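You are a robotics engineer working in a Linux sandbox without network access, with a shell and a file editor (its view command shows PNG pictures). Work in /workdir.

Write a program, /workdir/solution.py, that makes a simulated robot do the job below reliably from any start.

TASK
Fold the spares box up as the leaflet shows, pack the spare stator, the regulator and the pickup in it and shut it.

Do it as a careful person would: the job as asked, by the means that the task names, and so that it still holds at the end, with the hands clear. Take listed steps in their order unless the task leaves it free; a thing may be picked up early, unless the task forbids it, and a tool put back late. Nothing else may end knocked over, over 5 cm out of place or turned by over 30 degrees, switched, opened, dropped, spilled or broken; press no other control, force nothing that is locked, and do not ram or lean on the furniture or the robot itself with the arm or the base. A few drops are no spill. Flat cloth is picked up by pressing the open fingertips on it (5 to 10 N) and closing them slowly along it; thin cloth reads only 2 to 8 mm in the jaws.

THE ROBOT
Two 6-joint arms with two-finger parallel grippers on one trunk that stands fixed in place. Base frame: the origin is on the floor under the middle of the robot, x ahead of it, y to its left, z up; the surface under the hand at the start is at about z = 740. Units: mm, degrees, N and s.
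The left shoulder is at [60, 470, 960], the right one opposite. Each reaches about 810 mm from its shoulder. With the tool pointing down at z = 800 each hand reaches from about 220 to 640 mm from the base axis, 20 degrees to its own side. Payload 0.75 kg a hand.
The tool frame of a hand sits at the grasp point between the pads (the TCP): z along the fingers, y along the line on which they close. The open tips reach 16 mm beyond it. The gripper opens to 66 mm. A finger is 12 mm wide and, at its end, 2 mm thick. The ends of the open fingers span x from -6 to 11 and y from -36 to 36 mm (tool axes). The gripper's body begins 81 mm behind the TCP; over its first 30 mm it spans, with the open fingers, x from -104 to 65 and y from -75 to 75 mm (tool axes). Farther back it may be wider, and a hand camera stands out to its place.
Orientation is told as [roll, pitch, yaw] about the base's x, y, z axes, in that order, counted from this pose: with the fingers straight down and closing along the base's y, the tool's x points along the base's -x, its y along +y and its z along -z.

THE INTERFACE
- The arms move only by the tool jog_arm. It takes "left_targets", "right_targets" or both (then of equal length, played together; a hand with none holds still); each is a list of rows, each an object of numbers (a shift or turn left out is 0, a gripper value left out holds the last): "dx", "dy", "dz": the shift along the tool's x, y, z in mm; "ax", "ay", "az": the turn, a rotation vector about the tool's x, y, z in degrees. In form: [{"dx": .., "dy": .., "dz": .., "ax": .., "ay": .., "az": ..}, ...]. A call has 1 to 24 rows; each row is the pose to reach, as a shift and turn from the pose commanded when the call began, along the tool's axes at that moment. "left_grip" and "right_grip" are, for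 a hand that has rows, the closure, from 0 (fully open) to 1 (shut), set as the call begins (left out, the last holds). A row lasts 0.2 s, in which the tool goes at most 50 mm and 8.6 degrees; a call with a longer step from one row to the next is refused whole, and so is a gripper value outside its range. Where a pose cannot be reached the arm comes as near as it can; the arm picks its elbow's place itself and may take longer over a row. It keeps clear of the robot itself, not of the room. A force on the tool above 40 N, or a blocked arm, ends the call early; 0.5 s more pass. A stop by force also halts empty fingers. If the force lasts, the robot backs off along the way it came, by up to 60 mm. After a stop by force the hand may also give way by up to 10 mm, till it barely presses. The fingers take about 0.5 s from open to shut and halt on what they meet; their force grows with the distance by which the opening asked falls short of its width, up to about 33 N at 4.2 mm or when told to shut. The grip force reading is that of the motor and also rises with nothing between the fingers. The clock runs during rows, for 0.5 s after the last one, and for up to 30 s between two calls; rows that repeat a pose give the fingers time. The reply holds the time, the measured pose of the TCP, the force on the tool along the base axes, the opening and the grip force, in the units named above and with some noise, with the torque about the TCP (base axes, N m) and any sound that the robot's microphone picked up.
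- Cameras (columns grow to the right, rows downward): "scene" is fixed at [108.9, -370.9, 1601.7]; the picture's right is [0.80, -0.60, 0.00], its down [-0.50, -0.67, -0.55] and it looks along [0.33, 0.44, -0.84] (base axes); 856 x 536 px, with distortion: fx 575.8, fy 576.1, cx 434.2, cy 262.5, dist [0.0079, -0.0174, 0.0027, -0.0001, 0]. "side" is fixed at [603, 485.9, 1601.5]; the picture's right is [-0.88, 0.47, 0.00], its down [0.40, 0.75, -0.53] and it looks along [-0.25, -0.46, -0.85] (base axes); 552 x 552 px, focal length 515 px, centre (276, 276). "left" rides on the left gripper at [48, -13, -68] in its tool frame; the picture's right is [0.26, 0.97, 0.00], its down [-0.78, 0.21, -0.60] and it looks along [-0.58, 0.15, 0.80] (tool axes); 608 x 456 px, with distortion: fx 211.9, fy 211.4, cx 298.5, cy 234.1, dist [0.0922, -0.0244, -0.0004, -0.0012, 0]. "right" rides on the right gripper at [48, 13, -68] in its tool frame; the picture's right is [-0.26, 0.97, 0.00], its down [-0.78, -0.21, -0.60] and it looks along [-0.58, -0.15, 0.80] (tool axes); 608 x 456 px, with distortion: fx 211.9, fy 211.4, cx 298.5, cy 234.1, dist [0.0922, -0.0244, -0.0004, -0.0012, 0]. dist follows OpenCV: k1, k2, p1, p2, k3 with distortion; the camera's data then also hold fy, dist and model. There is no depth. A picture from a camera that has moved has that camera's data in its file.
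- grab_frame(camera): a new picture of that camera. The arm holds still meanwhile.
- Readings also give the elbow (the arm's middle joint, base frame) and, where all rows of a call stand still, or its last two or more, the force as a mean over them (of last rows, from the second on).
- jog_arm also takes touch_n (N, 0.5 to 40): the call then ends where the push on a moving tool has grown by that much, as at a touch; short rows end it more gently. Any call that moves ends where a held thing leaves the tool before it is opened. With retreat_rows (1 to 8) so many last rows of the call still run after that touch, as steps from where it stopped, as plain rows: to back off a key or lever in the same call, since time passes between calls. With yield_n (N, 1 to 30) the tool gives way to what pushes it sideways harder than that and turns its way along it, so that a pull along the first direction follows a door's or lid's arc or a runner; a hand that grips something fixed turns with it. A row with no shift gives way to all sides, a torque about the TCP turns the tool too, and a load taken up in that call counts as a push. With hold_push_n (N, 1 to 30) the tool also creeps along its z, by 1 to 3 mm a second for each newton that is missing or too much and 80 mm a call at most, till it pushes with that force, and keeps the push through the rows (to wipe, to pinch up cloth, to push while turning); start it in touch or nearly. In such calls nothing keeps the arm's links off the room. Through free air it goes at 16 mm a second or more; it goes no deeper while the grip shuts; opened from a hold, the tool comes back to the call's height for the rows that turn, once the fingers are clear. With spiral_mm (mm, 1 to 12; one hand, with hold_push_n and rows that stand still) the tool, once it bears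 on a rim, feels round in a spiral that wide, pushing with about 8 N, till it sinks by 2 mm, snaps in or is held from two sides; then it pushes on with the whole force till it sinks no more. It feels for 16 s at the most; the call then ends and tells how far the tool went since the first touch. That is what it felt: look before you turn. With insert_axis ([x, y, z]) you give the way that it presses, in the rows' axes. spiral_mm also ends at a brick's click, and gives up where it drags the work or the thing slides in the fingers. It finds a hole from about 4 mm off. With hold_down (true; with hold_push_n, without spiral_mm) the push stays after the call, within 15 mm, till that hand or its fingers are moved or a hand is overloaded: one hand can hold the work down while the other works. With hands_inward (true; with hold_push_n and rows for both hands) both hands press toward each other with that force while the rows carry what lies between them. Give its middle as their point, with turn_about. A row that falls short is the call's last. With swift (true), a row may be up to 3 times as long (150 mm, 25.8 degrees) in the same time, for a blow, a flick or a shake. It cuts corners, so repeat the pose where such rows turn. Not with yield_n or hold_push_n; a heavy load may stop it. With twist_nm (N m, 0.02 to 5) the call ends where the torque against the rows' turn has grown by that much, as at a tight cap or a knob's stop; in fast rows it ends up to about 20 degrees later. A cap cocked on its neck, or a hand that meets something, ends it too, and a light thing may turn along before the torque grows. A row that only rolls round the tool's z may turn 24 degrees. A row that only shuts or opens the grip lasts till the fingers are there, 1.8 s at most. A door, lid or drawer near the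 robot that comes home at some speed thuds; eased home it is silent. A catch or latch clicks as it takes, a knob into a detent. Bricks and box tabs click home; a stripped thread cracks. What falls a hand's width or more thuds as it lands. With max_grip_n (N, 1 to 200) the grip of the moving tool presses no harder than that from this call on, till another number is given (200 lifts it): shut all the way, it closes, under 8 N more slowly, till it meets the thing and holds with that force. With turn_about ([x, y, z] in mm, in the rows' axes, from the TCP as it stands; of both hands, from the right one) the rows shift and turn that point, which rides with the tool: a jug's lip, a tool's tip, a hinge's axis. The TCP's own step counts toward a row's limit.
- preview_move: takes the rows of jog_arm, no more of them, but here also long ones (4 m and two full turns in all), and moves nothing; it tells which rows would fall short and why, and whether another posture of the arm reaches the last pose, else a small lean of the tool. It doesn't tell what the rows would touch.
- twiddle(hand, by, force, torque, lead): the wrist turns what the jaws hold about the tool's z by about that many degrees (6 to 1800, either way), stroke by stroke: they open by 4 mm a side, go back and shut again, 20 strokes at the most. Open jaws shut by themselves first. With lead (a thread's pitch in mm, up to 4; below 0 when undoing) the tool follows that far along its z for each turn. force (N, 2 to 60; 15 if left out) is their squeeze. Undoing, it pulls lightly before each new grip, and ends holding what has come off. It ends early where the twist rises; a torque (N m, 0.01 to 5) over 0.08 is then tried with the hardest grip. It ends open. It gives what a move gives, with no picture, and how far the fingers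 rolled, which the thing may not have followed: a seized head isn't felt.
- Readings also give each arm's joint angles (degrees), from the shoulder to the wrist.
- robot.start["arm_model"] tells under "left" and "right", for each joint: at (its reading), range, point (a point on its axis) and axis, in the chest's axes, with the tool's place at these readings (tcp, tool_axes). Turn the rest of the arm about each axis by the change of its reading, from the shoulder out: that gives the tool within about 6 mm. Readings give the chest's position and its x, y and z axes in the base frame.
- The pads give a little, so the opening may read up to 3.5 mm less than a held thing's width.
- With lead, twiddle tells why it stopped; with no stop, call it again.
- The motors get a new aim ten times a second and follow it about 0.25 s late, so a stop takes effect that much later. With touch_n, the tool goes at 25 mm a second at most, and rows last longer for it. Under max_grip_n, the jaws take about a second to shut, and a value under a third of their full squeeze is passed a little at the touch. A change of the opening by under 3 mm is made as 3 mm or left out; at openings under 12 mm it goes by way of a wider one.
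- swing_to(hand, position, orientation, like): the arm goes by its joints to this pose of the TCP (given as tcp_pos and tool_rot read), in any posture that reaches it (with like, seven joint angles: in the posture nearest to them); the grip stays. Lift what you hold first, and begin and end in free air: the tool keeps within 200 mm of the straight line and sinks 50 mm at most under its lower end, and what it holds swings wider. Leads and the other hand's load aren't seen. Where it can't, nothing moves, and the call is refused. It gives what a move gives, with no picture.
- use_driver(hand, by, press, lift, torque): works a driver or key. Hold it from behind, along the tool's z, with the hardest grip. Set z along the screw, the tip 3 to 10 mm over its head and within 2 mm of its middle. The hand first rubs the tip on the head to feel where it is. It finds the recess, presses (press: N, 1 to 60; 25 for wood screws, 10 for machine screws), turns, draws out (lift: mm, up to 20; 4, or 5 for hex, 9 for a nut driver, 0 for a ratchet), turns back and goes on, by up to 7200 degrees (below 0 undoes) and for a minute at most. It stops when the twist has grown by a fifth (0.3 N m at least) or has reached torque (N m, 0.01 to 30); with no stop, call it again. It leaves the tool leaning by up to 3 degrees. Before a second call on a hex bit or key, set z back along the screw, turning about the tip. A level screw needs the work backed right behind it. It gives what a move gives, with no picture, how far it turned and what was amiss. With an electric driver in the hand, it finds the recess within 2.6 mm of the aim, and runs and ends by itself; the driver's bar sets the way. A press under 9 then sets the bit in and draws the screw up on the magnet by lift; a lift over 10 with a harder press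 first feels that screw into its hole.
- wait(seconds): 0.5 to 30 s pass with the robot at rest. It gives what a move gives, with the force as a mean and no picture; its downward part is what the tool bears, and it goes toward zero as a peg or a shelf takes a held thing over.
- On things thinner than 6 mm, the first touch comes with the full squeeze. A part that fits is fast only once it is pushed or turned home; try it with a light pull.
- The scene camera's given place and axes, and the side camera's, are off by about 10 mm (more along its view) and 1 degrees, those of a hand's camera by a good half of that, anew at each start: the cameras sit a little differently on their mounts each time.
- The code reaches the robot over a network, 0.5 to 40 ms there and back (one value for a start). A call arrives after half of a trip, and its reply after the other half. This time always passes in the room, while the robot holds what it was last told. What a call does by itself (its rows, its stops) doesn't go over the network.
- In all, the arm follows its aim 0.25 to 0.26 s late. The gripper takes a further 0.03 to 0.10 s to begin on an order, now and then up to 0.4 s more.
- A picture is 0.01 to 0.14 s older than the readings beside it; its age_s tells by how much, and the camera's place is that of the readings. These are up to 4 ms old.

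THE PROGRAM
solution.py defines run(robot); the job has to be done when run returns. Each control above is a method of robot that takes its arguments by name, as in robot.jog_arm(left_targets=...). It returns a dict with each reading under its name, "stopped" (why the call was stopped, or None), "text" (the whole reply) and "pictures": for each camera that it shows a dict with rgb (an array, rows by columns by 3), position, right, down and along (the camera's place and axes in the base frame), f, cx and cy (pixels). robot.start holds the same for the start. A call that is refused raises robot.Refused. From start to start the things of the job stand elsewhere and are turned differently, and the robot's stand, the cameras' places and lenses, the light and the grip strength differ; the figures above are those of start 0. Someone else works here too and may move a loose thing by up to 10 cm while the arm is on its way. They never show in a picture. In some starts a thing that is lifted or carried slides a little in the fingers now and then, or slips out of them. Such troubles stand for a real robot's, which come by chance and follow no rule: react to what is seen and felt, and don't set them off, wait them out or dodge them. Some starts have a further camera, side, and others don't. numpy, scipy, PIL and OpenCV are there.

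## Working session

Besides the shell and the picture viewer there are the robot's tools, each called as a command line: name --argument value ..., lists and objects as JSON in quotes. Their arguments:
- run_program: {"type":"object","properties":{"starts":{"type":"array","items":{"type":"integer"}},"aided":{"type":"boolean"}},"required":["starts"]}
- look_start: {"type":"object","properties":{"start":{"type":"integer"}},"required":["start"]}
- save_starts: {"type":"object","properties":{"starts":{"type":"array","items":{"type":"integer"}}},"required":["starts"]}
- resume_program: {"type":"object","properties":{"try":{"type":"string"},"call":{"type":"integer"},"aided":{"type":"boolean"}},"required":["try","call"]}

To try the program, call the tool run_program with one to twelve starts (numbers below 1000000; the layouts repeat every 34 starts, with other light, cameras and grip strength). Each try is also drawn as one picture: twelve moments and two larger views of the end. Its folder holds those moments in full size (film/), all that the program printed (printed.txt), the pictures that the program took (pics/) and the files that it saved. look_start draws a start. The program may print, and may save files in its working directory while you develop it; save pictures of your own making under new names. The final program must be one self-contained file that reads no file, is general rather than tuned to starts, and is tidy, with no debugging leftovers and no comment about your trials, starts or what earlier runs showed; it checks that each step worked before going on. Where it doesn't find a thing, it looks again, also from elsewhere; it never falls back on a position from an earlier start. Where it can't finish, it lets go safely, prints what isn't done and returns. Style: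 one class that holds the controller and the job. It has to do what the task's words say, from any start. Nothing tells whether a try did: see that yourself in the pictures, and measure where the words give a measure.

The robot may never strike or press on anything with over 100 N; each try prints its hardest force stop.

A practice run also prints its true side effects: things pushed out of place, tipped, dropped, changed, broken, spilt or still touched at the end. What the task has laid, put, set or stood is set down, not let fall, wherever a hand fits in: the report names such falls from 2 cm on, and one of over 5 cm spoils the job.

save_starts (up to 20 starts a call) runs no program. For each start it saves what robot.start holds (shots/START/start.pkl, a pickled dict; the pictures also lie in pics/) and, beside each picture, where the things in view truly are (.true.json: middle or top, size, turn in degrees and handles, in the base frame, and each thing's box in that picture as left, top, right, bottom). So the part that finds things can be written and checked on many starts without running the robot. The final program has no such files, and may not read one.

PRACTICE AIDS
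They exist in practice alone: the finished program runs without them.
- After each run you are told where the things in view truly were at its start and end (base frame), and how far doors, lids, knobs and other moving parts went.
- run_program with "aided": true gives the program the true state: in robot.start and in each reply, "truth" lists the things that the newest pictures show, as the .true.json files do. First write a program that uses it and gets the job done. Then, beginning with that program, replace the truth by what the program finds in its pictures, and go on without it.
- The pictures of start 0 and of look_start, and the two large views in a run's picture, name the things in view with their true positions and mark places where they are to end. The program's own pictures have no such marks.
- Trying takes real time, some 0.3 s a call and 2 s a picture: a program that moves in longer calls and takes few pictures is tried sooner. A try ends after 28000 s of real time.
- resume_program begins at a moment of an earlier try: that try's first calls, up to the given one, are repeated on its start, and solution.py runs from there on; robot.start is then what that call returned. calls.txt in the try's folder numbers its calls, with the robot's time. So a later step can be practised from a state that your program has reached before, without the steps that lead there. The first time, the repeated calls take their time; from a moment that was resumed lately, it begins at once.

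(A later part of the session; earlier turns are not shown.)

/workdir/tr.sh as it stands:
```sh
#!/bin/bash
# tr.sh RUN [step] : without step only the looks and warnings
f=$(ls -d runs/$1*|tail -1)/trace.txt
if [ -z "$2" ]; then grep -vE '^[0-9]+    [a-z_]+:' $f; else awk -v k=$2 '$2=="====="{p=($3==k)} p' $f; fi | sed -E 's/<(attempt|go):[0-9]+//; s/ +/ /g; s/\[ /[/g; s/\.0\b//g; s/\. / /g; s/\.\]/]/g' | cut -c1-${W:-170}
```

```bash
cd /workdir && cat dev/d_fold.py
```

```text
    # ------------------------------------------------------------------ handling the card

    def angle(self, crease):
        return self.state[self.slot[crease]]

    def other(self, hand):
        return self.HANDS[hand == "left"]

    def place(self):
        """The box's x, y and yaw on the table."""
        return self.state[self.slot["place"]]

    def measure(self, views, creases, shifted):
        """Fits the box's place, and some creases within their ranges of angles. Tells whether the views agree."""
        before = self.state.copy(), self.cov.copy()
        self.loosen(self.slot["place"], shifted)
        for crease in list(creases) * min(len(creases), 2):
            angles = np.arange(creases[crease][0], creases[crease][1] + 1, 3.0)
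            scores = self.scan(views, self.varied(self.slot[crease], angles))
            self.state[self.slot[crease]] = angles[np.argmax(scores - 0.003 * np.abs(angles - self.angle(crease)))]
            self.loosen(self.slot[crease], 4)
        result = self.fit(views, (20, 12, 8, 5, 3, 2, 1.5))
        agreed = result["share"] > 0.27 and result["count"] > 40
        self.state, self.cov = (result["state"], result["cov"]) if agreed else before
        return agreed

    def search(self, views, creases):
        """Finds the box in some views wherever it now is. Tells whether they agree."""
        before = self.state.copy(), self.cov.copy()
        for _ in range(2):
            self.state[self.slot["place"]] = self.search_box(views, self.place()[2] + np.arange(-45, 46, 3.0))
        if self.measure(views, creases, (15, 15, 6)) and self.measure(views, creases, (4, 4, 2)):
            return True
        self.state, self.cov = before
        return False

    def look(self, creases=None, cameras=None, shifted=(4, 4, 2), anywhere=False):
        """Measures the box, with the other cameras too if the given ones don't suffice."""
        views, every = {}, (*self.HANDS, *self.fixed_cameras)
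        for group in dict.fromkeys((cameras or every, every)):
            views.update({camera: self.grab(camera) for camera in group if camera not in views})
            if self.measure(list(views.values()), creases or {}, shifted):
                return
        if not (anywhere and self.search(list(views.values()), {})):
            raise self.Setback("the box isn't seen where it was")

    def relocate(self):
        """With the hands free, finds the box wherever it now is."""
        for hand in (None, *self.HANDS):
            if hand:
                self.travel({hand: (np.array([350.0, 90 if hand == "left" else -130, 990]), self.aimed(hand)[1])})
            views = [self.grab(camera) for camera in (*self.HANDS, *self.fixed_cameras)]
            if hand:
                self.park(hand)
            if self.search(views, self.loose):
                return
        raise self.Setback("the box isn't to be seen")

    def touch_down(self, hand, point, R, side=0.0, within=1.5):
        """Sets a fingertip down on a point of the box frame. Returns the height at which it reads there."""
        corner = max(-(R @ (x, 2 * np.sign(side), 0))[2] for x in (-9, 8))
        point = np.array(point, float) + (0, 0, corner)
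        self.move({hand: [self.at(point + (0, 0, 9), R, side)]}, free=True)
        self.settle(hand, within=within)
        for depth in (-1, 3, 7):
            self.move({hand: [self.at(point - (0, 0, depth), R, side)]}, step=4, push={hand: (0, 0, -3)})
            if self.effort(hand)[2] < -2:
                self.aim[hand] = self.joints(hand)
                return self.tip(hand, side)[2]
        raise self.Setback("the fingertip met nothing")

    def bear(self, hand, down, across=(0, 0)):
        """Sets the force with which a hand presses where it stands, across being in the box frame."""
        (p, R), aimed = self.pose(hand), self.aimed(hand)[1]
        pose = p + self.TIP * (R[:, 2] - aimed[:, 2]), aimed
        self.move({hand: [pose] * 2}, push={hand: self.force((*across, -down))})

    def hold(self, hand, u, v, tilt=28.0, narrow=False):
        """Presses the card onto the table with both fingertips, set apart across the box or else together."""
        if self.holds.get(hand) == (u, v):
            return
        way = 1 if hand == "right" else -1
        R = self.tool(0 if narrow else 90 * way, tilt, 90 * way)
        self.park(self.other(hand))
        self.rise(hand, 90)
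        self.approach(hand, self.at((u, v, 80), R))
        self.grip(hand, 0 if narrow else 66)
        self.look(cameras=(hand, "scene"))
        self.touch_down(hand, (u, v, self.CARD), R, within=5)
        self.bear(hand, 12)
        self.holds[hand] = u, v

    def drag(self, hand, goal):
        """Slides the box under the hand that holds it down, to an x, y and yaw on the table."""
        self.bear(hand, 10)
        (p, R), start = self.pose(hand), self.place()
        arm, aim = np.r_[p[:2] - start[:2], 0], goal.copy()
        for _ in range(3):
            miss = goal - self.place()
            if np.linalg.norm(miss[:2]) < 4 and abs(miss[2]) < 1.5:
                break
            path, count = [], int(abs(miss[2]) / 10) + 1
            for share in np.arange(1, count + 1) / count:
                place = aim - (1 - share) * miss
                turn = self.turn([0, 0, place[2] - start[2]])
                path.append((np.r_[place[:2], p[2]] + turn @ arm, turn @ R))
            way = (path[-1][0] - self.pose(hand)[0])[:2]
            self.move({hand: path}, push={hand: (*(4.5 * way / max(np.linalg.norm(way), 5)), -10)})
            now = self.pose(hand)
            turned = self.turn_of(now[1] @ path[-1][1].T)[2] + aim[2] - start[2]
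            self.state[self.slot["place"]] = (*(now[0] - self.turn([0, 0, turned]) @ arm)[:2], start[2] + turned)
            aim += np.clip(goal - self.place(), (-10, -10, -5), (10, 10, 5))
        self.bear(hand, 10)

    def flap_frame(self, hinge, outward):
        """For a flap: a function from (distance, lift, angle) to the box frame, and its outward direction."""
        out = self.turn([0, 0, outward])[:, 0]

        def point(distance, lift, angle):
            c, s = np.cos(np.radians(angle)), np.sin(np.radians(angle))
            return np.r_[hinge, 1.5] + (distance * c - lift * s) * out + (0, 0, distance * s + lift * c)

        return point, out

    def start_flap(self, hand, hinge, outward, length, R, force=10.0, top=40.0):
        """Presses a fingertip against the edge of a flat flap and lifts it, so that it stays ajar."""
        point, out = self.flap_frame(hinge, outward)
        side = 33.0 * np.sign(R[:, 1] @ out)
        landing = point(length + 5, -1.5, 0)
        self.approach(hand, self.at(landing + (0, 0, 50), R, side))
        self.grip(hand, 66)
        self.look(cameras=self.HANDS)
        table = self.touch_down(hand, landing, R, side)
        if table > 9:
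            raise self.Setback("the fingertip came down on the card")
        bias = np.array([0, 0, table])
        edge = self.at(point(length, -1.5, 0) + bias, R, side)
        self.move({hand: [edge] * 2}, step=3, push={hand: self.force(-force * out + (0, 0, -3))})
        if self.tip(hand, side)[2] > table + 0.6:
            pushes = [self.force(-a * out + (0, 0, -b)) for a, b in [(4, 8)] * 3 + [(force, 5)] * 2]
            self.move({hand: [edge] * 5}, push={hand: np.array(pushes)})
        self.move({hand: [edge] * 2}, push={hand: self.force(-force * out + (0, 0, -0.5))})
        angles = np.degrees(np.r_[0.3:3:0.5, 3:9:1.0, 9:np.radians(top) * length:max(2.5, length / 30)] / length)
        pushes = [self.force(point(-force, min(a / 2, 140 / length), a) - point(0, 0, a)) for a in angles]
        self.move({hand: [self.at(point(length, -1.5, a) + bias, R, side) for a in angles]}, step=50,
                  push={hand: np.array(pushes)})
        self.move({hand: [self.at(point(length + 8, 0, top) + (0, 0, 15), R, side),
                          self.at(landing + (0, 0, max(50, point(length, 0, top)[2])), R, side)]})
        return table

    def raise_flap(self, hand, hinge, outward, length, R, ajar, table, over, lean=0.0):
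        """Gets a fingertip under a flap that stands ajar and folds it over to the given angle."""
        point, out = self.flap_frame(hinge, outward)
        sign = np.sign(R[:, 1] @ out)
        bias = np.array([0, 0, table])
        under = min(14.0, point(length, -1.5, ajar)[2] - 1)

        def pose(a, half=12.0):
            axes = self.turn(np.cross((0, 0, 1), out) * np.interp(a, (50, 125), (0, lean))) @ R
            if a > 90:
                spot = point(length - np.interp(a, (100, 135), (16, 11)), -2, a)
            else:
                spot = point(length, -1.5, a) + np.interp(a, (45, 80), (under, 16)) * R[:, 2] / -R[2, 2]
            return self.at(spot + bias, axes, sign * half)

        def push(a, force=4.5):
            if a < 80:
                return self.force(-np.interp(a, (45, 75), (6, force)) * out + (0, 0, np.interp(a, (20, 70), (3, 0))))
            across = min(force, 2 + 0.6 * force) * np.sin(np.radians(a))
            return self.force(-across * out + (0, 0, force * np.cos(np.radians(a))))

        start = pose(ajar, 33)
        self.approach(hand, (start[0] + self.force(10 * out), start[1]))
        self.grip(hand, 66)
        self.settle(hand)
        self.move({hand: [start] * 2}, step=3, push={hand: self.force(-5 * out)})
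        angles = np.r_[np.arange(ajar, 75, 5), max(ajar, 78)]
        self.move({hand: [pose(a, 33) for a in angles]}, step=50, push={hand: np.array([push(a) for a in angles])})
        angles = np.r_[np.arange(114, over, 7), over]
        self.move({hand: [pose(a) for a in angles]}, step=50, push={hand: np.array([push(a) for a in angles])},
                  **{hand + "_grip": 1 - 24 / 66})
        for force in range(8, 21, 3):
            arm = self.tip(hand, sign * 12) - bias - point(0, 0, 0)
            reached = np.degrees(np.arctan2(arm[2], arm @ out)) + 3
            if reached > over - 1:
                break
            self.move({hand: [pose(over)] * 2}, push={hand: push(over, force)})
        back = over - 72
        self.move({hand: [pose(a) for a in np.linspace(over, back, 9)]}, step=12)
        p, axes = self.aimed(hand)
        self.move({hand: [(p + self.force(7 * out + (0, 0, 10)), axes), (p + self.force(7 * out + (0, 0, 35)), axes)]})

    def panel_point(self, panel, point, **angles):
        """Where a point of the flat blank is in the box frame, with some creases at other angles."""
        state = self.state.copy()
        for crease, angle in angles.items():
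            state[self.slot[crease]] = angle
        (p, R), (origin, axes) = self.panel_frames(state)[panel], self.level_frame()
        return axes.T @ (p + R @ np.r_[point, self.CARD / 2] - origin)

    def fold_ear(self, hand, ear, over):
        """Takes an ear by its upper edge and swings it in."""
        s, end = 1 if ear[-1] == "+" else -1, 1 if ear.startswith("back") else -1
        side, spot = "side" + ear[-1], (134 * s, 115 * end)

        def pose(angle, lean, above=0.0):
            point = self.panel_point(ear, spot, **{ear: angle, side: lean})
            return self.at(point + (0, 0, above), self.tool(s * end * (max(angle, -15) - 90)))

        start, lean = self.angle(ear), self.angle(side)
        self.grip(hand, 36)
        self.approach(hand, pose(start, lean, 50))
        self.look({ear: (start - 15, start + 15), side: (lean - 12, lean + 12)}, self.HANDS)
        start, lean = self.angle(ear), self.angle(side)
        self.move({hand: [pose(start, lean)]}, free=True)
        self.settle(hand, within=2)
        self.grip(hand, 0)
        self.move({hand: [pose(a, 83) for a in np.linspace(start, over, 24)]}, step=20)
        self.move({hand: [pose(a, 83) for a in np.linspace(over, over - 75, 8)]}, step=20)
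        self.grip(hand, 36)
        self.move({hand: [pose(over - 75, 83, 50)]}, step=20)
        self.state[self.slot[ear]] = over - 80

    def stands_at(self, goal, slack=1.0):
        miss = goal - self.place()
        return np.linalg.norm(miss[:2]) < 10 * slack and abs(miss[2]) < 4 * slack

    def shift(self, hand, goal):
        """Drags the box, which the hand holds down, until the pictures show it at the goal."""
        steers = abs(self.holds[hand][1]) < 100
        beyond = np.zeros(3)
        for slack in np.array([1.2, 1.3, 1.6, 2, 2.4]) + 0.4 * (not steers):
            if self.stands_at(goal, slack):
                return
            self.park(self.other(hand))
            aim = goal + beyond
            if not steers:
                aim[2] = np.clip(aim[2], self.place()[2] - 2, self.place()[2] + 2)
            self.drag(hand, aim)
            self.look(shifted=(10, 10, 8), anywhere=True)
            beyond = np.clip(goal - self.place(), (-8, -8, -4), (8, 8, 4)) * 0.7
        raise self.Setback("the box doesn't follow the hand")

    def bring_near(self, goal, reach, turn):
        """Drags the box by its floor to the goal, unless it is within that reach and turn of it."""
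        miss = goal - self.place()
        if np.linalg.norm(miss[:2]) > reach or abs(miss[2]) > turn:
            self.hold("left", 0, 45, 15 * (self.angle("side+") > 45))
            self.shift("left", goal)

    def tow(self, goal):
        """Takes the box by its front wall and slides it to an x, y and yaw on the table."""
        for slack in (1.2, 1.2, 1.6, 2):
            if self.stands_at(goal, slack):
                return
            self.park("left")
            self.rise("right", 90)
            self.grip("right", 36)
            self.approach("right", self.at((0, -73, 80), self.tool(0)))
            self.look(cameras=("right", "scene"))
            self.move({"right": [self.at((0, -73, 34), self.tool(0))]}, free=True)
            self.grip("right", 0)
            if self.reading["right_width"] < 4:
                raise self.Setback("the jaws missed the front wall")
            self.state[self.slot["place"]] = goal
            self.move({"right": [self.at((0, -73, 34), self.tool(0))]}, free=True)
            self.settle("right", within=3)
            self.grip("right", 36)
            self.rise("right", 90)
            self.look(shifted=(10, 10, 8), anywhere=True)
        raise self.Setback("the box doesn't follow the hand")

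    def roll_front(self, hand):
        """From behind the raised front wall, rolls the inner wall over the ears and down."""
        def pose(v, z, tilt, side=20):
            return self.at((0, v, z), self.tool(0, tilt, 90), side)

        _, v, z = self.panel_point("inner", (0, -183))
        self.approach(hand, pose(v - 30, z + 20, 36, 0))
        self.grip(hand, 0)
        self.move({hand: [pose(v - 14, z - 16, 36, 0)]}, free=True)
        self.move({hand: [pose(v + 2, z - 16, 36, 0)] * 2}, step=4, push={hand: self.force((0, 3, 0))})
        angles = np.linspace(np.arctan2(z - 16, -79 - v), np.pi / 2, 20)[1:]
        radii = np.interp(angles, (0.6, 1.4), (np.hypot(z - 16, -79 - v) - 2, 82))
        self.move({hand: [pose(-79 - r * np.cos(a), r * np.sin(a), 38, 0) for a, r in zip(angles, radii)]},
                  push={hand: self.force((0, 2.5, 0))})
        self.move({hand: [pose(-79, 82, 40)]}, step=7, push={hand: self.force((0, 2.5, 0))}, **{hand + "_grip": 1 - 40 / 66})

        def arc(first, last, hinge, push):
            angles = np.radians(np.linspace(first, last, int(abs(last - first) / 8) + 1))
            self.move({hand: [pose(hinge + 31 * np.sin(a), 53 + 30 * np.cos(a), np.interp(a, (0.3, 1.3), (40, 25)))
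                              for a in angles]}, step=50, push={hand: self.force(push)})

        # Pushed past upright, the wall levers the ears under the inner wall: it has to come back in time.
        arc(8, 40, -75, (0, 4, -1))
        for hinge in (-77, -80, -83, -75):
            arc(48, 72, hinge, (0, 0, -2))
            arc(80, 112, hinge, (0, 0, -3))
            if self.miss(hand)[2] > -5:
                break
            arc(96, 48, hinge - 2, (0, 0, 0))
        else:
            raise self.Setback("the inner wall doesn't pass the ears")
        arc(120, 128, -75, (0, -2, -4))
        self.move({hand: [pose(-51, 24, 12), pose(-52, 16, 0)]}, step=4, push={hand: self.force((0, -1, 0))})

    def lock_front(self, hand):
        """Pinches the rolled wall and rocks it till both of its tabs have clicked into the floor."""
        self.grip(hand, 0)
        for k, tilt in enumerate((8, 14, 2, -5) + (8, -5) * 3 + (14, -7) * 3):
            if self.clicks >= 2 and k % 2 == 0:
                break
            self.move({hand: [self.at((0, -70, 18), self.tool(0, tilt, 90))] * 2}, step=4)
        self.move({hand: [self.at((0, -71, 18), self.tool(0))]}, step=4)
        self.grip(hand, 36)
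        self.rise(hand, 90)

    def behind(self, point):
        """The pose in which the shut fingers come from behind the box to a point of its frame."""
        return self.at(point, self.tool(0, 40, -90), -2)

    def raise_back(self, hand, table):
        """Lifts the lid out of the way with the shut fingers and pushes the back wall upright."""
        lid, wall = self.flap_frame((0, 127.7), 90)[0], self.flap_frame((0, 76.8), 90)[0]
        flank, bias = np.array([0, 0.29, 0.96]), np.array([0, 0, table])
        ajar = self.angle("back") + self.angle("lid")
        self.approach(hand, self.behind(lid(145, 0, ajar) - 22 * flank + (0, 25, table)))
        self.grip(hand, 0)
        path = [lid(143, 0, a) - 22 * flank for a in np.arange(ajar, 73, 5)] + [lid(121, 0, a) for a in (80, 90, 100)]
        self.move({hand: [self.behind(point + bias) for point in path]}, step=15, push={hand: self.force((0, -1, 0))})
        self.move({hand: [self.behind(point + bias) for point in ((0, 121, 45), (0, 133, 22), (0, 136, 9))]}, step=12)
        angles = np.r_[8, 8:89:5]
        pushes = [self.force((0, -np.interp(a, (25, 55), (5, 1.5)), np.interp(a, (25, 55), (1.5, 0)))) for a in angles]
        self.move({hand: [self.behind(wall(52, -1.5, a) - np.interp(a, (20, 60), (0, 10)) * flank + bias) for a in angles]},
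                  step=50, push={hand: np.array(pushes)})
        self.move({hand: [self.behind(point) for point in ((0, 125, 38), (0, 200, 60))]}, step=12)
```

```bash
cd /workdir && cat dev/e_pack.py dev/f_job.py
```

```text
    # ------------------------------------------------------------------ packing and shutting

    def survey(self):
        """Looks over the table with the right hand's camera until the loose parts are found. Returns the views."""
        self.park("left")
        self.park("right", self.tool(90))
        self.grip("right", 66)
        views, matches, wanted = [], [], [part for part in self.PARTS if part not in self.packed]
        for x, ys, enough in ((370, (-350, -255, -160, -65), 0.7), (430, (-85, -190, -295, -400), 0.63),
                              (310, (-480, -380, -280, -180, -80, 0), 0.57)):
            for y in ys:
                self.travel({"right": (np.array([x, y, 970.0]), self.tool(90))})
                views.append(self.grab("right"))
                matches += self.spot_parts(views[-1])
            found = self.assign(matches)
            if all(part in found and found[part][0] > enough for part in wanted):
                self.places.update({part: np.array(found[part][1:]) for part in wanted})
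                self.park("right")
                return views
        raise self.Setback("not all parts are to be seen")

    def in_box(self, part):
        """A part's u, v and yaw in the box frame."""
        offset = self.places[part] - self.place()
        return offset @ self.turn([0, 0, self.place()[2]])

    def floor_under(self, spot):
        u, v, _ = (np.r_[spot[:2], 0] - self.place()) @ self.turn([0, 0, self.place()[2]])
        return self.TABLE + self.CARD * (abs(u) < 97 and abs(v) < 77)

    def grasp_pose(self, part, spot, R, above=0.0):
        """The TCP pose, with the tool axes R, for a part that is that far above a spot."""
        facts = self.PARTS[part]
        tips = np.r_[spot[:2] + facts["offset"] * R[:2, 1], self.floor_under(spot) + facts["height"] + above]
        return tips - R @ (3, 0, self.TIP), R

    def viewpoint(self, part, R):
        """The pose from which the hand's camera sees a part ahead of the fingers."""
        return self.grasp_pose(part, self.places[part], R)[0] - R @ (20, 0, 64), R

    def grasp_axes(self, part):
        """The most upright tool axes with which the right hand reaches a part and keeps clear of other things."""
        facts, place = self.PARTS[part], self.places[part]
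        outward = np.degrees(np.arctan2(*(place[:2] - self.links["right"]["shoulder"][:2])[::-1]))
        yaws = np.arange(-105, 180, 15) if facts["offset"] else (place[2] + 200) % 180 + np.array([-110, 70])
        body = np.array([(x, y, z) for x, width, z in ((-104, 30, -93), (-37, 75, -73), (15, 75, -73), (65, 25, -72))
                         for y in (-width, width)])
        options = []
        for yaw, tilt in itertools.product(yaws, range(0, 31, 5)):
            R = self.tool(yaw, tilt, outward)
            poses = self.grasp_pose(part, place, R), self.grasp_pose(part, place, R, 45), self.viewpoint(part, R)
            corners = poses[0][0] + body @ R.T
            if min(self.inverse("right", pose)[1] for pose in poses) < 5 or corners[:, 0].min() < 188:
                continue
            fingers = (poses[0][0] + np.outer((-1, 1), R[:, 1]) * (facts["open"] / 2 + 5))[:, :2]
            crowding = sum(max(0, self.PARTS[other]["radius"] + 14 - np.linalg.norm(finger - spot[:2]))
                           for other, spot in self.places.items() if other != part for finger in fingers)
            options.append((tilt + 60 * abs(R[2, 1]) + 2 * crowding + 0.02 * abs(yaw - facts["yaw"]), yaw, tilt))
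        if not options:
            del self.places[part]
            raise self.Setback(f"the {part} is out of reach")
        return self.tool(*min(options)[1:], outward)

    def inspect(self, part, R):
        """Measures a part's place from close above. Returns by how much it was off."""
        self.approach("right", self.viewpoint(part, R), height=100)
        likeness, *place = self.match_part(self.grab("right"), part, self.places[part], 40)
        if likeness < (0.46 if self.floor_under(place) > self.TABLE else 0.56):
            del self.places[part]
            raise self.Setback(f"the {part} isn't where it was")
        off, self.places[part] = place - self.places[part], np.array(place)
        period = self.PARTS[part]["period"]
        return np.hypot(*off[:2]) + abs((off[2] + period / 2) % period - period / 2) * (period > 90)

    def pick(self, part):
        """Grips a part with the right hand. Returns the tool's axes."""
        facts = self.PARTS[part]
        if part not in self.places:
            self.survey()
        self.park("left")
        self.rise("right", 90)
        self.grip("right", facts["open"])
        for _ in range(3):
            if self.inspect(part, self.grasp_axes(part)) < 16:
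                break
        R = self.grasp_axes(part)
        self.approach("right", self.grasp_pose(part, self.places[part], R, 32))
        self.settle("right", within=1.5)
        self.move({"right": [self.grasp_pose(part, self.places[part], R)]}, step=6)
        if self.miss("right")[2] < -9:
            raise self.Setback(f"a finger came down on the {part}")
        self.grip("right", 0)
        if not facts["held"][0] < self.reading["right_width"] < facts["held"][1]:
            raise self.Setback(f"the jaws missed the {part}")
        self.carried = part, self.places[part], R
        return R

    def check_load(self):
        part = self.carried[0]
        if self.reading["right_width"] < self.PARTS[part]["held"][0] - 6:
            raise self.Setback(f"the {part} slipped from the jaws")

    def put(self, spot, R):
        """Sets the part that hangs over a spot down on it, and lifts the hand away."""
        part = self.carried[0]
        self.move({"right": [self.grasp_pose(part, spot, R, 12)]}, free=True)
        self.check_load()
        self.move({"right": [self.grasp_pose(part, spot, R, 1)] * 2}, step=4, push={"right": (0, 0, -3)})
        self.grip("right", min(self.reading["right_width"] + 12, 66))
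        self.carried, self.places[part] = None, np.array(spot, float)
        p, R = self.pose("right")
        self.move({"right": [(p - 35 * R[:, 2], R)]}, step=12)
        self.rise("right", 80)

    def in_the_way(self, part):
        x, y, _ = self.places[part]
        upright = np.array([x, y, self.TABLE + 100]), self.tool(0)
        return y + self.PARTS[part]["radius"] > -192 or self.inverse("right", upright)[1] < 3

    def set_aside(self, part):
        """Moves a part to a free spot at the right, where the folding has no need of the table."""
        if part not in self.places:
            self.survey()
        if not self.in_the_way(part):
            return
        R = self.pick(part)
        place = self.places[part]
        others = np.array([spot[:2] for other, spot in self.places.items() if other != part] + [(0, 0)])
        room = np.linalg.norm(self.vacant[:, None] - others, axis=2).min(1)
        cost = np.linalg.norm(self.vacant - place[:2], axis=1) + 2 * np.abs(self.vacant[:, 1] + 265)
        spot = np.r_[self.vacant[np.argmin(cost + 30 * np.maximum(0, 108 - room))], place[2]]
        self.move({"right": [self.grasp_pose(part, s, R, 38) for s in (place, spot)]}, step=14, free=True)
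        self.put(spot, R)

    def lies_inside(self, part):
        """Whether a part lies on the box's floor, clear of where the lid's wings and flap come down."""
        u, v, yaw = self.in_box(part)
        outline = np.vstack([solid[0] for solid in self.solids(part)]) @ self.turn([0, 0, yaw])[:2, :2].T + (u, v)
        return np.all(np.abs(outline - (0, 3)) < (85, 60))

    def pack(self, part):
        """Lays a part into its corner of the box, and looks how it lies."""
        facts = self.PARTS[part]
        self.tow(self.packing_station())
        for _ in range(3):
            grasp = self.pick(part)
            place = self.places[part]
            yaw = np.degrees(np.arctan2(-grasp[0, 1], grasp[1, 1]))
            turns = facts["yaw"] + self.place()[2] - yaw + np.array([0] if facts["offset"] else [0, 180])
            turn = min((turns + 180) % 360 - 180, key=abs)
            R = self.turn([0, 0, turn]) @ grasp

            def goal():
                return np.r_[self.at((*facts["goal"], 0), np.zeros((3, 3)))[0][:2], place[2] + turn]

            self.move({"right": [self.grasp_pose(part, place, grasp, 72)]}, step=12, free=True)
            self.check_load()
            self.travel({"right": self.grasp_pose(part, goal(), R, 70)})
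            self.look(cameras=("right", "scene"))
            self.move({"right": [self.grasp_pose(part, goal(), R, 60)]}, free=True)
            self.settle("right", within=2)
            self.put(goal(), R)
            self.inspect(part, R)
            if self.lies_inside(part):
                self.packed.add(part)
                return
        raise self.Setback(f"the {part} doesn't lie right")

    def close_lid(self):
        """The left hand stands the back wall up and tips the lid down, while the right one tucks its flap in."""
        wall = self.flap_frame((0, 76.8), 90)[0]
        back = self.angle("back")

        def front(v, z):
            return self.at((0, v, z), self.tool(0, 52, 90))

        def astride(back, tilt=52.0, roll=0.0, away=0.0):
            R = self.turn([0, 0, -min(18, roll / 2)]) @ self.tool(-roll, tilt, -90)
            return self.at(wall(39, -3, back) + (0, away + roll / 15, 0), R, 33)

        self.grip("right", 0)
        self.approach("right", front(-115, 32))
        self.grip("left", 66)
        self.approach("left", astride(back, roll=90, away=70))
        self.look(cameras=self.HANDS)
        self.move({"right": [front(-86, 32)]}, free=True)
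        self.settle("right")
        self.move({"right": [front(-79, 32)] * 2}, push={"right": self.force((0, 1.5, 0))})
        self.move({"left": [astride(back, roll=90, away=12)]}, free=True)
        angles = np.linspace(back, 88, 12)
        pushes = [self.force((0, -np.interp(a, (back, 88), (0, 3.5)), 0)) for a in angles]
        self.move({"left": [astride(a, roll=90) for a in angles]}, step=50,
                  push={"left": np.array(pushes)})
        self.move({"left": [astride(88, 52, roll) for roll in range(85, -1, -5)]}, step=50,
                  push={"left": self.force((0, -3, 0))})
        for tilt in (46, 40, 35):
            self.move({"left": [astride(88, tilt)]}, step=50, push={"left": self.force((0, -3, -0.5))})
        self.move({"right": [front(-95, 35), front(-100, 74)]}, free=True)
        self.state[[self.slot["back"], self.slot["lid"]]] = 90, 65
        self.look({"lid": (50, 85), "back": (75, 90)})
        height = np.clip(self.panel_point("flap", (0, 313.3))[2] + 2, 64, 90)
        self.move({"right": [front(-95, height), front(-60, height)]}, step=5)
        self.move({"left": [astride(88, 24)], "right": [front(-62, 62)]}, step=2, push={"left": self.force((0, -2, -1))})
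        self.move({"right": [front(-100, 70)]})
        for tilt, down in ((18, 1), (13, 2), (10, 5), (9, 8), (12, 2), (20, 0)):
            self.move({"left": [astride(88, tilt)] * 2}, step=50, push={"left": self.force((0, -2, -down))})
        self.move({"left": [astride(88, 20, away=12)]}, step=2)
        self.move({"left": [astride(88, 30, away=80)]})

    # ------------------------------------------------------------------ the steps

    def calibrate(self):
        """Finds the blank, and on it the errors of both arms and of the cameras."""
        self.setup_model()
        for hand in sorted(self.HANDS, key=lambda h: -abs(self.read_pose(h)[0][1])):
            self.synchronise(hand)
            self.park(hand)
        far = [self.grab(camera) for camera in (*self.fixed_cameras, *self.HANDS)]
        close = []
        for hand, way in zip(self.HANDS, (1, -1)):
            self.grip(hand, 66)
            for x, y, z, yaw, tilt in ((330, 60, 900, 0, 0), (330, 0, 850, -80, 30), (380, 110, 850, 70, 0)):
                self.travel({hand: (np.array([x, way * y, z]), self.tool(way * yaw, tilt, -90 * way))})
                close.append(self.grab(hand))
            self.calibrate_mount(dict(close[-3], light=np.max([view["light"] for view in close[-3:]], 0)))
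            self.park(hand)
        self.state[self.slot["place"]] = self.search_box(far + close[::3], np.arange(-90, 270, 3.0))
        rough = self.fit(far + close[::3], (40, 30, 20, 12, 8, 5, 3))
        result = self.fit(far + close, (30, 20, 12, 8, 5, 3, 2, 1.5), rough["state"])
        if result["share"] < 0.45:
            raise self.Setback("the pictures of the blank don't agree")
        self.state, self.cov = result["state"], result["cov"]
        self.look(shifted=(2, 2, 1))

    def find_parts(self):
        self.map_table(self.survey())

    def fold_flap(self, name, hinge, outward, length, R, over, rest, twist=0.0, lean=0.0):
        """While the right hand holds the box down, the left one folds a flap over till it stays upright."""
        out, table = self.turn([0, 0, outward])[:2, 0], 0.0
        for _ in range(6):
            if self.angle(name) >= rest:
                return
            self.bear("right", 19, 3 * out)
            if self.angle(name) < 3.5:
                table = self.start_flap("left", hinge, outward, length + 0.8, self.turn([0, 0, twist]) @ R, 9, 45)
                self.look({name: (0, 27)})
            else:
                self.raise_flap("left", hinge, outward, length, R, self.angle(name), table, over, lean)
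                self.rise("left", 90)
                self.look(self.loose)
                over, rest = min(over + 4, 172), rest - 2
        raise self.Setback(f"the {name} doesn't stay up")

    def fold_side(self, mark):
        s = 1 if mark == "+" else -1
        name = "side" + mark
        self.loose = {name: (0, 110), "front ear" + mark: (-60, 10), "back ear" + mark: (-60, 10)}
        x = max(330, self.edge + 70) if s > 0 else max(405, self.edge + 170)
        goal = (x, 45, 0) if s > 0 else (x, 30 - 0.3 * (x - 405), 4)
        self.bring_near(goal, *((20, 8) if s > 0 else (95, 20)))
        self.hold("right", -27 * s, 4, 30)
        self.shift("right", goal)
        R = self.turn([-20, 0, 0]) @ self.tool(90, 7, 90 + 90 * s)
        self.fold_flap(name, (96.5 * s, 25), 90 - 90 * s, 51.2, R, 160, 86, 7 * s)

    def turn_in(self, ear):
        hand, side = "left" if ear.startswith("back") else "right", "side" + ear[-1]
        self.loose = {ear: (-50, 115), side: (60, 100)}
        goal = (max(335, self.edge + 55), 20, 0) if ear[-1] == "+" else (395, 25, 3)
        self.bring_near(goal, 90, 9)
        self.hold(self.other(hand), 0, -130 if hand == "left" else 150)
        self.shift(self.other(hand), goal)
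        for _ in range(3):
            if self.angle(ear) > 65:
                return
            self.bear(self.other(hand), 14)
            self.fold_ear(hand, ear, 175 if hand == "left" else 165)
            self.look(self.loose)
        raise self.Setback(f"the {ear} doesn't stay in")

    def fold_front(self):
        self.loose = {"front": (0, 95), "top": (0, 95), "inner": (0, 100)}
        if self.clicks < 2:
            self.bring_near((max(365, self.edge + 55), 20, 2), 45, 12)
            self.hold("left", 0, 54, 28, narrow=True)
            for _ in range(3):
                if self.panel_point("inner", (0, -183))[2] > 18:
                    break
                self.bear("left", 20, (0, -3))
                self.start_flap("right", (0, -76.6), -90, 106.8, self.tool(0, 7, 90), 8, 60)
                self.look({"front": (0, 50), "top": (0, 30)})
            else:
                raise self.Setback("the front wall stays flat")
            self.bear("left", 14)
            self.roll_front("right")
            self.lock_front("right")
        if self.clicks < 2:
            raise self.Setback("the tabs haven't clicked")
        self.loose = {}
        for crease, angle in (("front", 90), ("top", 80), ("inner", 100), ("side+", 89), ("side-", 89),
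                              ("front ear+", 89), ("front ear-", 89)):
            self.state[self.slot[crease]] = angle
            self.loosen(self.slot[crease], 1.5)
        self.look()

    def fold_lid_edge(self, name):
        s = {"wing+": 1, "wing-": -1, "flap": 0}[name]
        self.loose = {name: (0, 110)}
        x = max(395, self.edge + 155) if s < 0 else max(340, self.edge + 55)
        self.tow((x, -78 - 0.6 * max(0, x - 395), 3 * (s < 0)))
        self.hold("right", -20 * s, 174, 37)
        if s:
            R = self.turn([-22, 0, 0]) @ self.tool(90, 7, 90 + 90 * s)
            self.fold_flap(name, (91.8 * s, 205), 90 - 90 * s, 43.2, R, 146, 73, 7 * s)
        else:
            self.fold_flap(name, (0, 271.1), 90, 42.2, self.tool(0, 16, -90), 163, 83, lean=18)

    def packing_station(self):
        return max(390, self.edge + 105), -80, 2

    def fold_back(self):
        self.loose = {"back": (0, 70), "lid": (0, 70)}
        self.tow(self.packing_station())
        self.hold("right", 0, -2, 21, narrow=True)
        table = 0.0
        for _ in range(5):
            if self.angle("back") > 24:
                return
            self.bear("right", 16, (0, 2))
            if self.angle("back") + self.angle("lid") < 9:
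                table = self.start_flap("left", (0, 127.7), 90, 144.8, self.tool(0, 16, -90), 6, 60)
                self.rise("left", 150)
                self.look({"back": (0, 20), "lid": (0, 40)})
            else:
                self.raise_back("left", table)
                self.park("left")
                self.state[[self.slot["back"], self.slot["lid"]]] = 40, 46
                self.look(self.loose)
        raise self.Setback("the back wall stays flat")

    def is_shut(self):
        return self.angle("back") > 80 and self.angle("back") + self.angle("lid") > 172

    def shut(self):
        self.loose = {"back": (20, 95), "lid": (30, 100)}
        if not self.is_shut():
            self.tow(self.packing_station())
            self.close_lid()
            self.state[[self.slot["back"], self.slot["lid"]]] = 88, 90
        for hand in self.HANDS:
            self.park(hand)
        self.note(self.robot.wait(seconds=3))
        self.look(self.loose, shifted=(10, 10, 5))
        if not self.is_shut():
            raise self.Setback("the lid isn't down")

    # ------------------------------------------------------------------ the job

    def let_go(self):
        """Sets down what is carried, frees the fingers and takes both hands away."""
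        if self.carried:
            part, place, R = self.carried
            if self.reading["right_width"] > self.PARTS[part]["held"][0] - 6:
                self.approach("right", self.grasp_pose(part, place, R, 30))
                self.put(place, R)
            self.carried = None
            self.places.pop(part, None)
        for hand in sorted(self.HANDS, key=lambda h: h in self.holds):
            if self.shut_jaws[hand] and self.reading[hand + "_width"] > 1:
                self.grip(hand, min(self.reading[hand + "_width"] + 16, 66))
            p, R = self.pose(hand)
            if p[2] < self.TABLE + 120:
                self.move({hand: [(p - 60 * R[:, 2] + (0, 0, 6), R)]}, step=12)
            self.rise(hand, 110)
            self.synchronise(hand)
            self.park(hand)

    def attempt(self, what, step, *arguments):
        """Does a step; after a setback it lets go, looks at things anew and begins the step again."""
        self.loose = {}
        for count in range(5):
            try:
                if count:
                    self.let_go()
                    if step != self.calibrate:
                        self.relocate()
                return step(*arguments)
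            except (self.Setback, self.robot.Refused) as trouble:
                print(f"Trying to {what}: {trouble}.")
        raise self.Unfinished(what)

    def steps(self):
        yield "find the blank", self.calibrate
        yield "find the parts", self.find_parts
        for part in sorted(self.PARTS, key=lambda part: self.places[part][1]):
            yield f"move the {part} out of the way", self.set_aside, part
        for mark, which in ("+", "far"), ("-", "near"):
            yield f"raise the {which} side", self.fold_side, mark
        for ear in "back ear-", "back ear+", "front ear+", "front ear-":
            yield "turn the ears in", self.turn_in, ear
        yield "roll the front wall over and lock it", self.fold_front
        for name in "flap", "wing+", "wing-":
            yield "fold the lid's flap and wings", self.fold_lid_edge, name
        yield "raise the back wall", self.fold_back
        for part in self.PARTS:
            yield f"pack the {part}", self.pack, part
        yield "shut the box", self.shut

    def work(self):
        try:
            for step in self.steps():
                self.attempt(*step)
            print("The box is folded, packed and shut.")
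        except self.Unfinished as what:
            for _ in range(3):
                with contextlib.suppress(self.Setback, self.robot.Refused):
                    self.let_go()
                    break
            print(f"Not done: I couldn't {what}, and left the steps after that.")
```

```bash
cd /workdir && cat dev/x_dev.py dev/g0.py ov.py lg.py; ls runs | tail -8; du -sh runs; df -h /workdir
```

```text
import pickle, os, time, sys, builtins
FILM=(); CAMS=('scene',); PATIENCE=4
def print(*a,**k):
    builtins.print(*a,**k)
    if 'file' not in k: builtins.print('>>',*a,file=open('trace.txt','a'))
np.set_printoptions(precision=1,suppress=True,linewidth=220)
class Spy:
    def __init__(s,robot): s.r=robot; s.start=robot.start; s.Refused=robot.Refused; s.n=0; s.log=[]; s.truth={}; s.job=None
    def __getattr__(s,name):
        f=getattr(s.r,name)
        def g(**kw):
            r=f(**kw); s.n+=1
            for t in r.get('truth') or []: s.truth[t['name'].replace('spares box ','')]=dict(t,call=s.n)
            s.log.append((s.n,name,kw,{k:v for k,v in r.items() if k not in('pictures','truth','text')},dict(s.job.command) if s.job else None))
            if r.get('stopped') or 'short' in r['text'] or 'sound' in r['text'] or 'heard' in r['text']:
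                s.job.log('   #',[l[:170] for l in r['text'].split('\n') if not l.startswith(('left_','right_','time','left joints','right joints','chest'))])
            return r
        return g
TN={'side-':'left side','side+':'right side','front ear-':'left front ear','front ear+':'right front ear','back ear-':'left back ear','back ear+':'right back ear','front':'front wall','top':'wall top','inner':'inner wall','back':'back wall','lid':'lid','wing-':'left lid wing','wing+':'right lid wing','flap':'lid flap'}
class Dev(SparesBoxJob):
    def __init__(s,robot,ck=None):
        spy=Spy(robot)
        if ck:
            d=pickle.load(open(ck,'rb'))
            if isinstance(d,tuple): d={'job':d[2],'n':d[0][-1][0],'truth':d[1][-1][4]}
            s.__dict__.update(d['job']); s.robot=spy; spy.n=d['n']; spy.truth=d['truth']; s.note({k:v for k,v in robot.start.items() if k!='pictures'})
        else: super().__init__(spy)
        spy.job=s; s.views=[]
    def ck(s,name):
        pickle.dump({'job':{k:v for k,v in s.__dict__.items() if k not in('robot','views')},'n':s.robot.n,'truth':s.robot.truth},open(f'ck_{name}.pkl','wb'))
    def grab(s,cam):
        v=super().grab(cam)
        w={k:x for k,x in v.items() if k not in('colour','light','warm','kind')}; w['rgb']=cv2.imencode('.png',w['rgb'])[1]
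        s.views.append((s.robot.n,w,s.state.copy(),s.cov.copy(),{k:dict(x) for k,x in s.robot.truth.items()},{h:s.reading[h+'_width'] for h in s.HANDS}))
        return v
    def dump(s): pickle.dump((s.robot.log,s.views,{k:v for k,v in s.__dict__.items() if k not in('robot','views')}),open('log.pkl','wb'))
    def T(s,*cams,tag=''):
        for c in cams or ('scene',): s.grab(c)
        t=s.robot.truth; b=t.get('spares box',{})
        print('T',s.robot.n,tag,'box',b.get('centre'),b.get('yaw'),b.get('tilt'),' '.join(f"{k}={t[v]['now']:.0f}{'' if t[v]['call']>s.robot.n-len(cams or [1]) else '?'}" for k,v in TN.items() if v in t and abs(t[v]['now'])>.5 and s.changed(k,t[v]['now'])))
    def changed(s,k,a):
        d=s.__dict__.setdefault('shown',{}); c=abs(d.get(k,0)-a)>1.5
        if c: d[k]=a
        return c
    def H(s,h,tag='',side=0):
        print('H',s.robot.n,tag,h,'tip',s.tip(h,side),'miss',s.level_frame()[1].T@s.miss(h),'F',s.level_frame()[1].T@s.reading[h+'_contact_force'],'w',s.reading[h+'_width'])
    def log(s,*a):
        with open('trace.txt','a') as f: print(s.robot.n,*a,file=f)
    def where(s):
        f=sys._getframe(2); o=[]
        while f and len(o)<2:
            if f.f_code.co_name not in('move','drive','grip','send','travel','look','measure','<lambda>'): o.append(f'{f.f_code.co_name}:{f.f_lineno}')
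            f=f.f_back
        return '<'.join(o)
    def tru(s,ks):
        t=s.robot.truth; return ' '.join(f"{k}={s.angle(k):.0f}/{t[TN[k]]['now']:.0f}" if TN[k] in t else f"{k}={s.angle(k):.0f}" for k in ks)
    def fit(s,*a,**k):
        r=super().fit(*a,**k); s.last=(int(r['count']),round(r['share'],2)); return r
    def measure(s,views,creases,shifted):
        ok=super().measure(views,creases,shifted); b=s.robot.truth.get('spares box',{})
        s.log('L',s.where(),'' if ok else 'FAILED',len(views),*s.last,s.place(),b.get('centre',[0,0])[:2],b.get('yaw'),s.tru(creases))
        return ok
    def move(s,paths,*a,**k):
        super().move(paths,*a,**k); w=s.where()
        if w.split(':')[0] in('rise','approach'): return
        A=s.level_frame()[1].T
        for h in paths: s.log('  ',w,h[0],'tip',s.tip(h),'miss',A@s.miss(h),'F',(A@s.reading[h+'_contact_force']).round(),'w',s.reading[h+'_width'])
        if w.split(':')[0] in FILM:
            for c in CAMS: s.grab(c)
            t=s.robot.truth; b=t.get('spares box',{})
            s.log('     T',b.get('centre'),b.get('yaw'),b.get('tilt'),' '.join(f"{k}={t[v]['now']:.0f}" for k,v in TN.items() if v in t and s.changed(k,t[v]['now'])))
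    def part_truth(s,k,m):
        c=s.robot.truth.get({'stator':'spare stator'}.get(k,k))
        if not c: return f'{k} {m[0]:.2f} {np.array(m[1:])}'
        p=max(s.PARTS[k]['period'],2)
        return f"{k} {m[0]:.2f} {np.array(m[1:3]).round()} err {m[1]-c['centre'][0]:.0f},{m[2]-c['centre'][1]:.0f},{(m[3]-c['yaw']+p/2)%p-p/2:.0f} tilt {c['tilt']}"
    def assign(s,matches):
        r=super().assign(matches); s.log('S',' | '.join(s.part_truth(k,m) for k,m in r.items())); return r
    def match_part(s,view,part,spot,reach):
        m=super().match_part(view,part,spot,reach)
        if reach==40: s.log('P',s.part_truth(part,m))
        return m
    def map_table(s,v):
        super().map_table(v); s.log('edge',s.edge,'vacant',len(s.vacant),s.vacant.min(0),s.vacant.max(0))
    def calibrate_mount(s,v):
        r=super().calibrate_mount(v); s.log('mount',r,s.state[s.slot[v['camera']][6:]]); return r
    def let_go(s):
        s.log('LETGO',sys.exc_info()[1]); s.failures=s.__dict__.get('failures',0)+1
        if s.failures>PATIENCE: raise SystemError('enough')
        super().let_go()
    def go(s,first=0,last=99):
        try:
            for k,step in enumerate(s.steps()):
                if first<=k<=last:
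                    s.ck(str(k)); s.log('=====',k,step[0],step[2:],s.reading['time_s'],time.strftime('%M:%S')); s.attempt(*step)
            s.ck('end'); print('DONE',s.robot.n)
        except (s.Unfinished,SystemError) as e: print('GAVE UP',k,e,s.robot.n)
        finally: s.dump()

    def shape(s,h,q):
        p,R,_,pts=s.forward(h,q); w=s.reading[h+'_width']/2
        B=[((-37,-75,-100),(15,75,-73)),((45,-25,-110),(65,25,-72)),((-104,-30,-140),(-60,30,-93)),((-60,-35,-165),(50,35,-100)),((-28,-30,-225),(28,30,-165))]
        for g in (1,-1):
            for (x0,x1,y0,y1,z0,z1) in ((-6,10,0,7,2,16),(-15,16,0,15,-18,2),(-25,20,2,26,-45,-18),(-30,20,4,36,-73,-45)):
                a,b=sorted((g*(w+y0),g*(w+y1))); B.append(((x0,a,z0),(x1,b,z1)))
        B=np.array(B,float); t=np.stack(np.meshgrid(*[np.linspace(0,1,4)]*3),-1).reshape(-1,3)
        P=(B[:,0,None]+t*(B[:,1]-B[:,0])[:,None]).reshape(-1,3)@R.T+p
        return p,R,B,P,pts
    def clear(s,courses):
        out={}
        n=len(next(iter(courses.values())))
        for k in sorted({*range(0,n,2),n-1}):
            S={h:s.shape(h,(courses[h][k] if h in courses else s.joints(h))+s.offsets(h)) for h in s.HANDS}
            for h in s.HANDS:
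                p,R,B,P,pts=S[h]; L=(S[s.other(h)][3]-p)@R
                d=np.maximum(B[:,0,None]-L,L-B[:,1,None]); d=np.where(d.max(2)>0,np.linalg.norm(np.maximum(d,0),axis=2),d.max(2))
                out['hands']=min(out.get('hands',999),d.min())
                if h in courses:
                    out['plat']=min(out.get('plat',999),np.maximum(P[:,0]-179,P[:,2]-848).min())
                    body=P[:320]; out['table']=min(out.get('table',999),body[:,2].min()-740-10)
                    for nme,(fp,fR) in s.panel_frames().items():
                        F=s.faces[nme]; out['card']=min(out.get('card',999),(((body-fp)@fR)@F[:,:3].T-F[:,3]).max(1).min())
                    out['joint']=min(out.get('joint',999),3*np.min(np.minimum(courses[h][k]-s.links[h]['limits'][:,0],s.links[h]['limits'][:,1]-courses[h][k])))
        return {k:round(v) for k,v in out.items() if v<10}
    def drive(s,courses,*a,**k):
        c={k:v for k,v in s.clear(courses).items() if k!='card' or s.__dict__.get('cardwarn')}
        if c: s.log('   !',s.where(),list(courses),c)
        return super().drive(courses,*a,**k)
FILM=('arc','lock_front'); CAMS=('left',); PATIENCE=3
def run(robot):
    Dev(robot).go()
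from lg import *
# ov.py RUN n1 n2 ... : views with the model's edges (state at the time of the next view)
j,log,views=load(sys.argv[1]); ims=[]
W=int(sys.argv[2])
for n in map(int,sys.argv[3:]):
    k=[i for i,r in enumerate(views) if r[0]<=n][-1]; r=views[k]; v=view(j,r); im=v['rgb'][:,:,::-1].copy()
    eye=j.camera_pose(v); P,_=j.place_marks(j.marks,j.state); px=j.project(v,eye,P); ok=(P-eye[0])@eye[1][:,2]>20
    for p in px[ok][::2]:
        if 0<=p[0]<im.shape[1] and 0<=p[1]<im.shape[0]: im[int(p[1]),int(p[0])]=(0,0,255)
    if v['camera'] not in j.HANDS:
        c=np.clip(px[ok].mean(0).astype(int),(160,120),(im.shape[1]-160,im.shape[0]-120)); im=im[c[1]-120:c[1]+120,c[0]-160:c[0]+160]
    im=cv2.resize(im,(W,W*3//4),interpolation=cv2.INTER_CUBIC); cv2.putText(im,f"{r[0]} {v['camera']}",(3,16),0,.55,(0,255,255),2); ims.append(im)
c=2 if len(ims) in(2,4) else min(3,len(ims))
ims+=[0*ims[0]]*(-len(ims)%c)
cv2.imwrite('m.png',np.vstack([np.hstack(ims[i:i+c]) for i in range(0,len(ims),c)]))
import pickle,cv2,numpy as np,glob,sys,importlib
import job
np.set_printoptions(precision=2,suppress=True,linewidth=200)
def load(run):
    d=sorted(glob.glob(f'/workdir/runs/{run}*'))[-1] if '/' not in run else run
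    log,views,dd=pickle.load(open(d+'/log.pkl','rb'))
    j=job.SparesBoxJob.__new__(job.SparesBoxJob); j.__dict__.update(dd)
    return j,log,views
def view(j,rec):
    n,w,state,cov,truth,widths=rec
    p=dict(w); p['rgb']=cv2.imdecode(w['rgb'],1); q=p.get('q')
    v=j.prepare(p['camera'],p)
    if q is not None: v['q']=q; v['width']=widths[p['camera']]
    j.state=state.copy(); j.cov=cov.copy()
    return v
def survey_views(j,views):
    return [r for r in views if r[1]['camera']=='right' and abs(r[1]['position'][2]-1038)<25 and abs(r[1]['right'][0])>.8]
048_start5
049_start0
049_start17
049_start9
050_start17
051_start17
052_start17
053_start17
2.6G	runs
Filesystem      Size  Used Avail Use% Mounted on
/dev/vda        252G  4.3G   77G   6% /
```

```bash
cd /workdir && W=190 ./tr.sh 053_start17 16 | tail -40; tail -12 runs/053_start17/calls.txt | cut -c1-220; ls runs/053_start17
```

```text
634 ===== 16 pack the stator ('stator',) 907.7 54:06
640 P stator 0.71 [541 -264] err -1,2,0 tilt 0
645 pick:1267<pack:1324 r tip [166.3 -176.9 7.8] miss [1.3 -0.7 1.2] F [-2 -0 1] w 43.9
647 # ['stopped in row 7 (right hand): the held thing left the tool; the commanded pose is now the measured one']
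>> Trying to pack the stator: stopped in row 7 (right hand): the held thing left the tool; the commanded pose is now the measured one.
647 LETGO None
>> GAVE UP 16 enough 647
636 912.3 s jog_arm
637 913.3 s jog_arm
638 917.6 s jog_arm
639 918.6 s jog_arm
640 918.6 s grab_frame
641 920.1 s jog_arm
642 920.8 s jog_arm
643 921.5 s jog_arm
644 922.3 s jog_arm
645 924.0 s jog_arm
646 924.9 s jog_arm
647 927.7 s jog_arm
calls.txt
ck_12.pkl
ck_13.pkl
ck_14.pkl
ck_15.pkl
ck_16.pkl
film
film.png
log.pkl
pics
printed.txt
solution.py
trace.txt
```

```bash
cd /workdir && for r in 049_start0 049_start9 049_start17 053_start17; do echo $r; grep -h "touch_down" runs/$r/trace.txt | grep start_flap | sed -E 's/ +/ /g' | cut -c1-140 | awk 'NR%2==0' | head -14; done
```

```text
049_start0
049_start9
125 touch_down:880<start_flap:947 l tip [119.4 24.1 7.7] miss [ 1.5 -1.8 0.4] F [-2. 1. 8.] w 65.1
201 touch_down:880<start_flap:947 l tip [-120.3 25. 7.4] miss [-0.5 -2.8 0.8] F [-2. 6. 13.] w 65.9
049_start17
163 touch_down:880<start_flap:947 l tip [122.1 25.1 5.8] miss [-1.2 -2.8 2.3] F [-0. 2. 4.] w 65.9
220 touch_down:877<start_flap:947 l tip [-120.8 22.4 16. ] miss [ 0.1 -0.1 0.1] F [-0. 0. 1.] w 65.9
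386 touch_down:877<start_flap:947 r tip [ -0.5 -155.6 12.1] miss [ 0.4 -0.2 1.1] F [ 0. -1. 1.] w 65.9
464 touch_down:877<start_flap:947 l tip [ 0.6 287.4 18.6] miss [-0.7 -0.1 0.1] F [ 0. -0. 1.] w 65.9
479 touch_down:877<start_flap:947 l tip [ 0.5 287.4 19.2] miss [-0.6 -0.1 -0.6] F [ 0. -0. 2.] w 65.9
481 touch_down:880<start_flap:947 l tip [ -1.9 289.4 9.4] miss [ 1.8 -2. -2.7] F [-5. 8. 21.] w 65.9
540 touch_down:880<start_flap:947 l tip [106.8 203.6 5.9] miss [ 1.4 -1.2 2.4] F [-4. 3. 4.] w 65.2
595 ! touch_down:877<start_flap:947 ['left'] {'plat': 9}
597 ! touch_down:880<start_flap:947 ['left'] {'plat': 8}
598 ! touch_down:880<start_flap:947 ['left'] {'plat': 8}
670 touch_down:877<start_flap:947 l tip [ 0.3 245.7 18.5] miss [-0.4 0.1 0.2] F [ 1. -1. 1.] w 65.5
053_start17
465 touch_down:907<start_flap:974 l tip [ -0.6 291.1 9.4] miss [ 0.5 -3.8 1.3] F [-2. 3. 9.] w 65.9
505 touch_down:907<start_flap:974 l tip [108.5 203.3 5.8] miss [-0.3 -0.9 2.5] F [-2. 1. 2.] w 65.9
562 touch_down:904<start_flap:974 l tip [-107.4 202.2 17.1] miss [-0.6 0.2 -0.8] F [ 0. -2. 1.] w 65.9
605 touch_down:904<start_flap:974 l tip [ 0.7 244.1 18. ] miss [-0.7 1.7 0.6] F [ 1. -1. 2.] w 65.9
```

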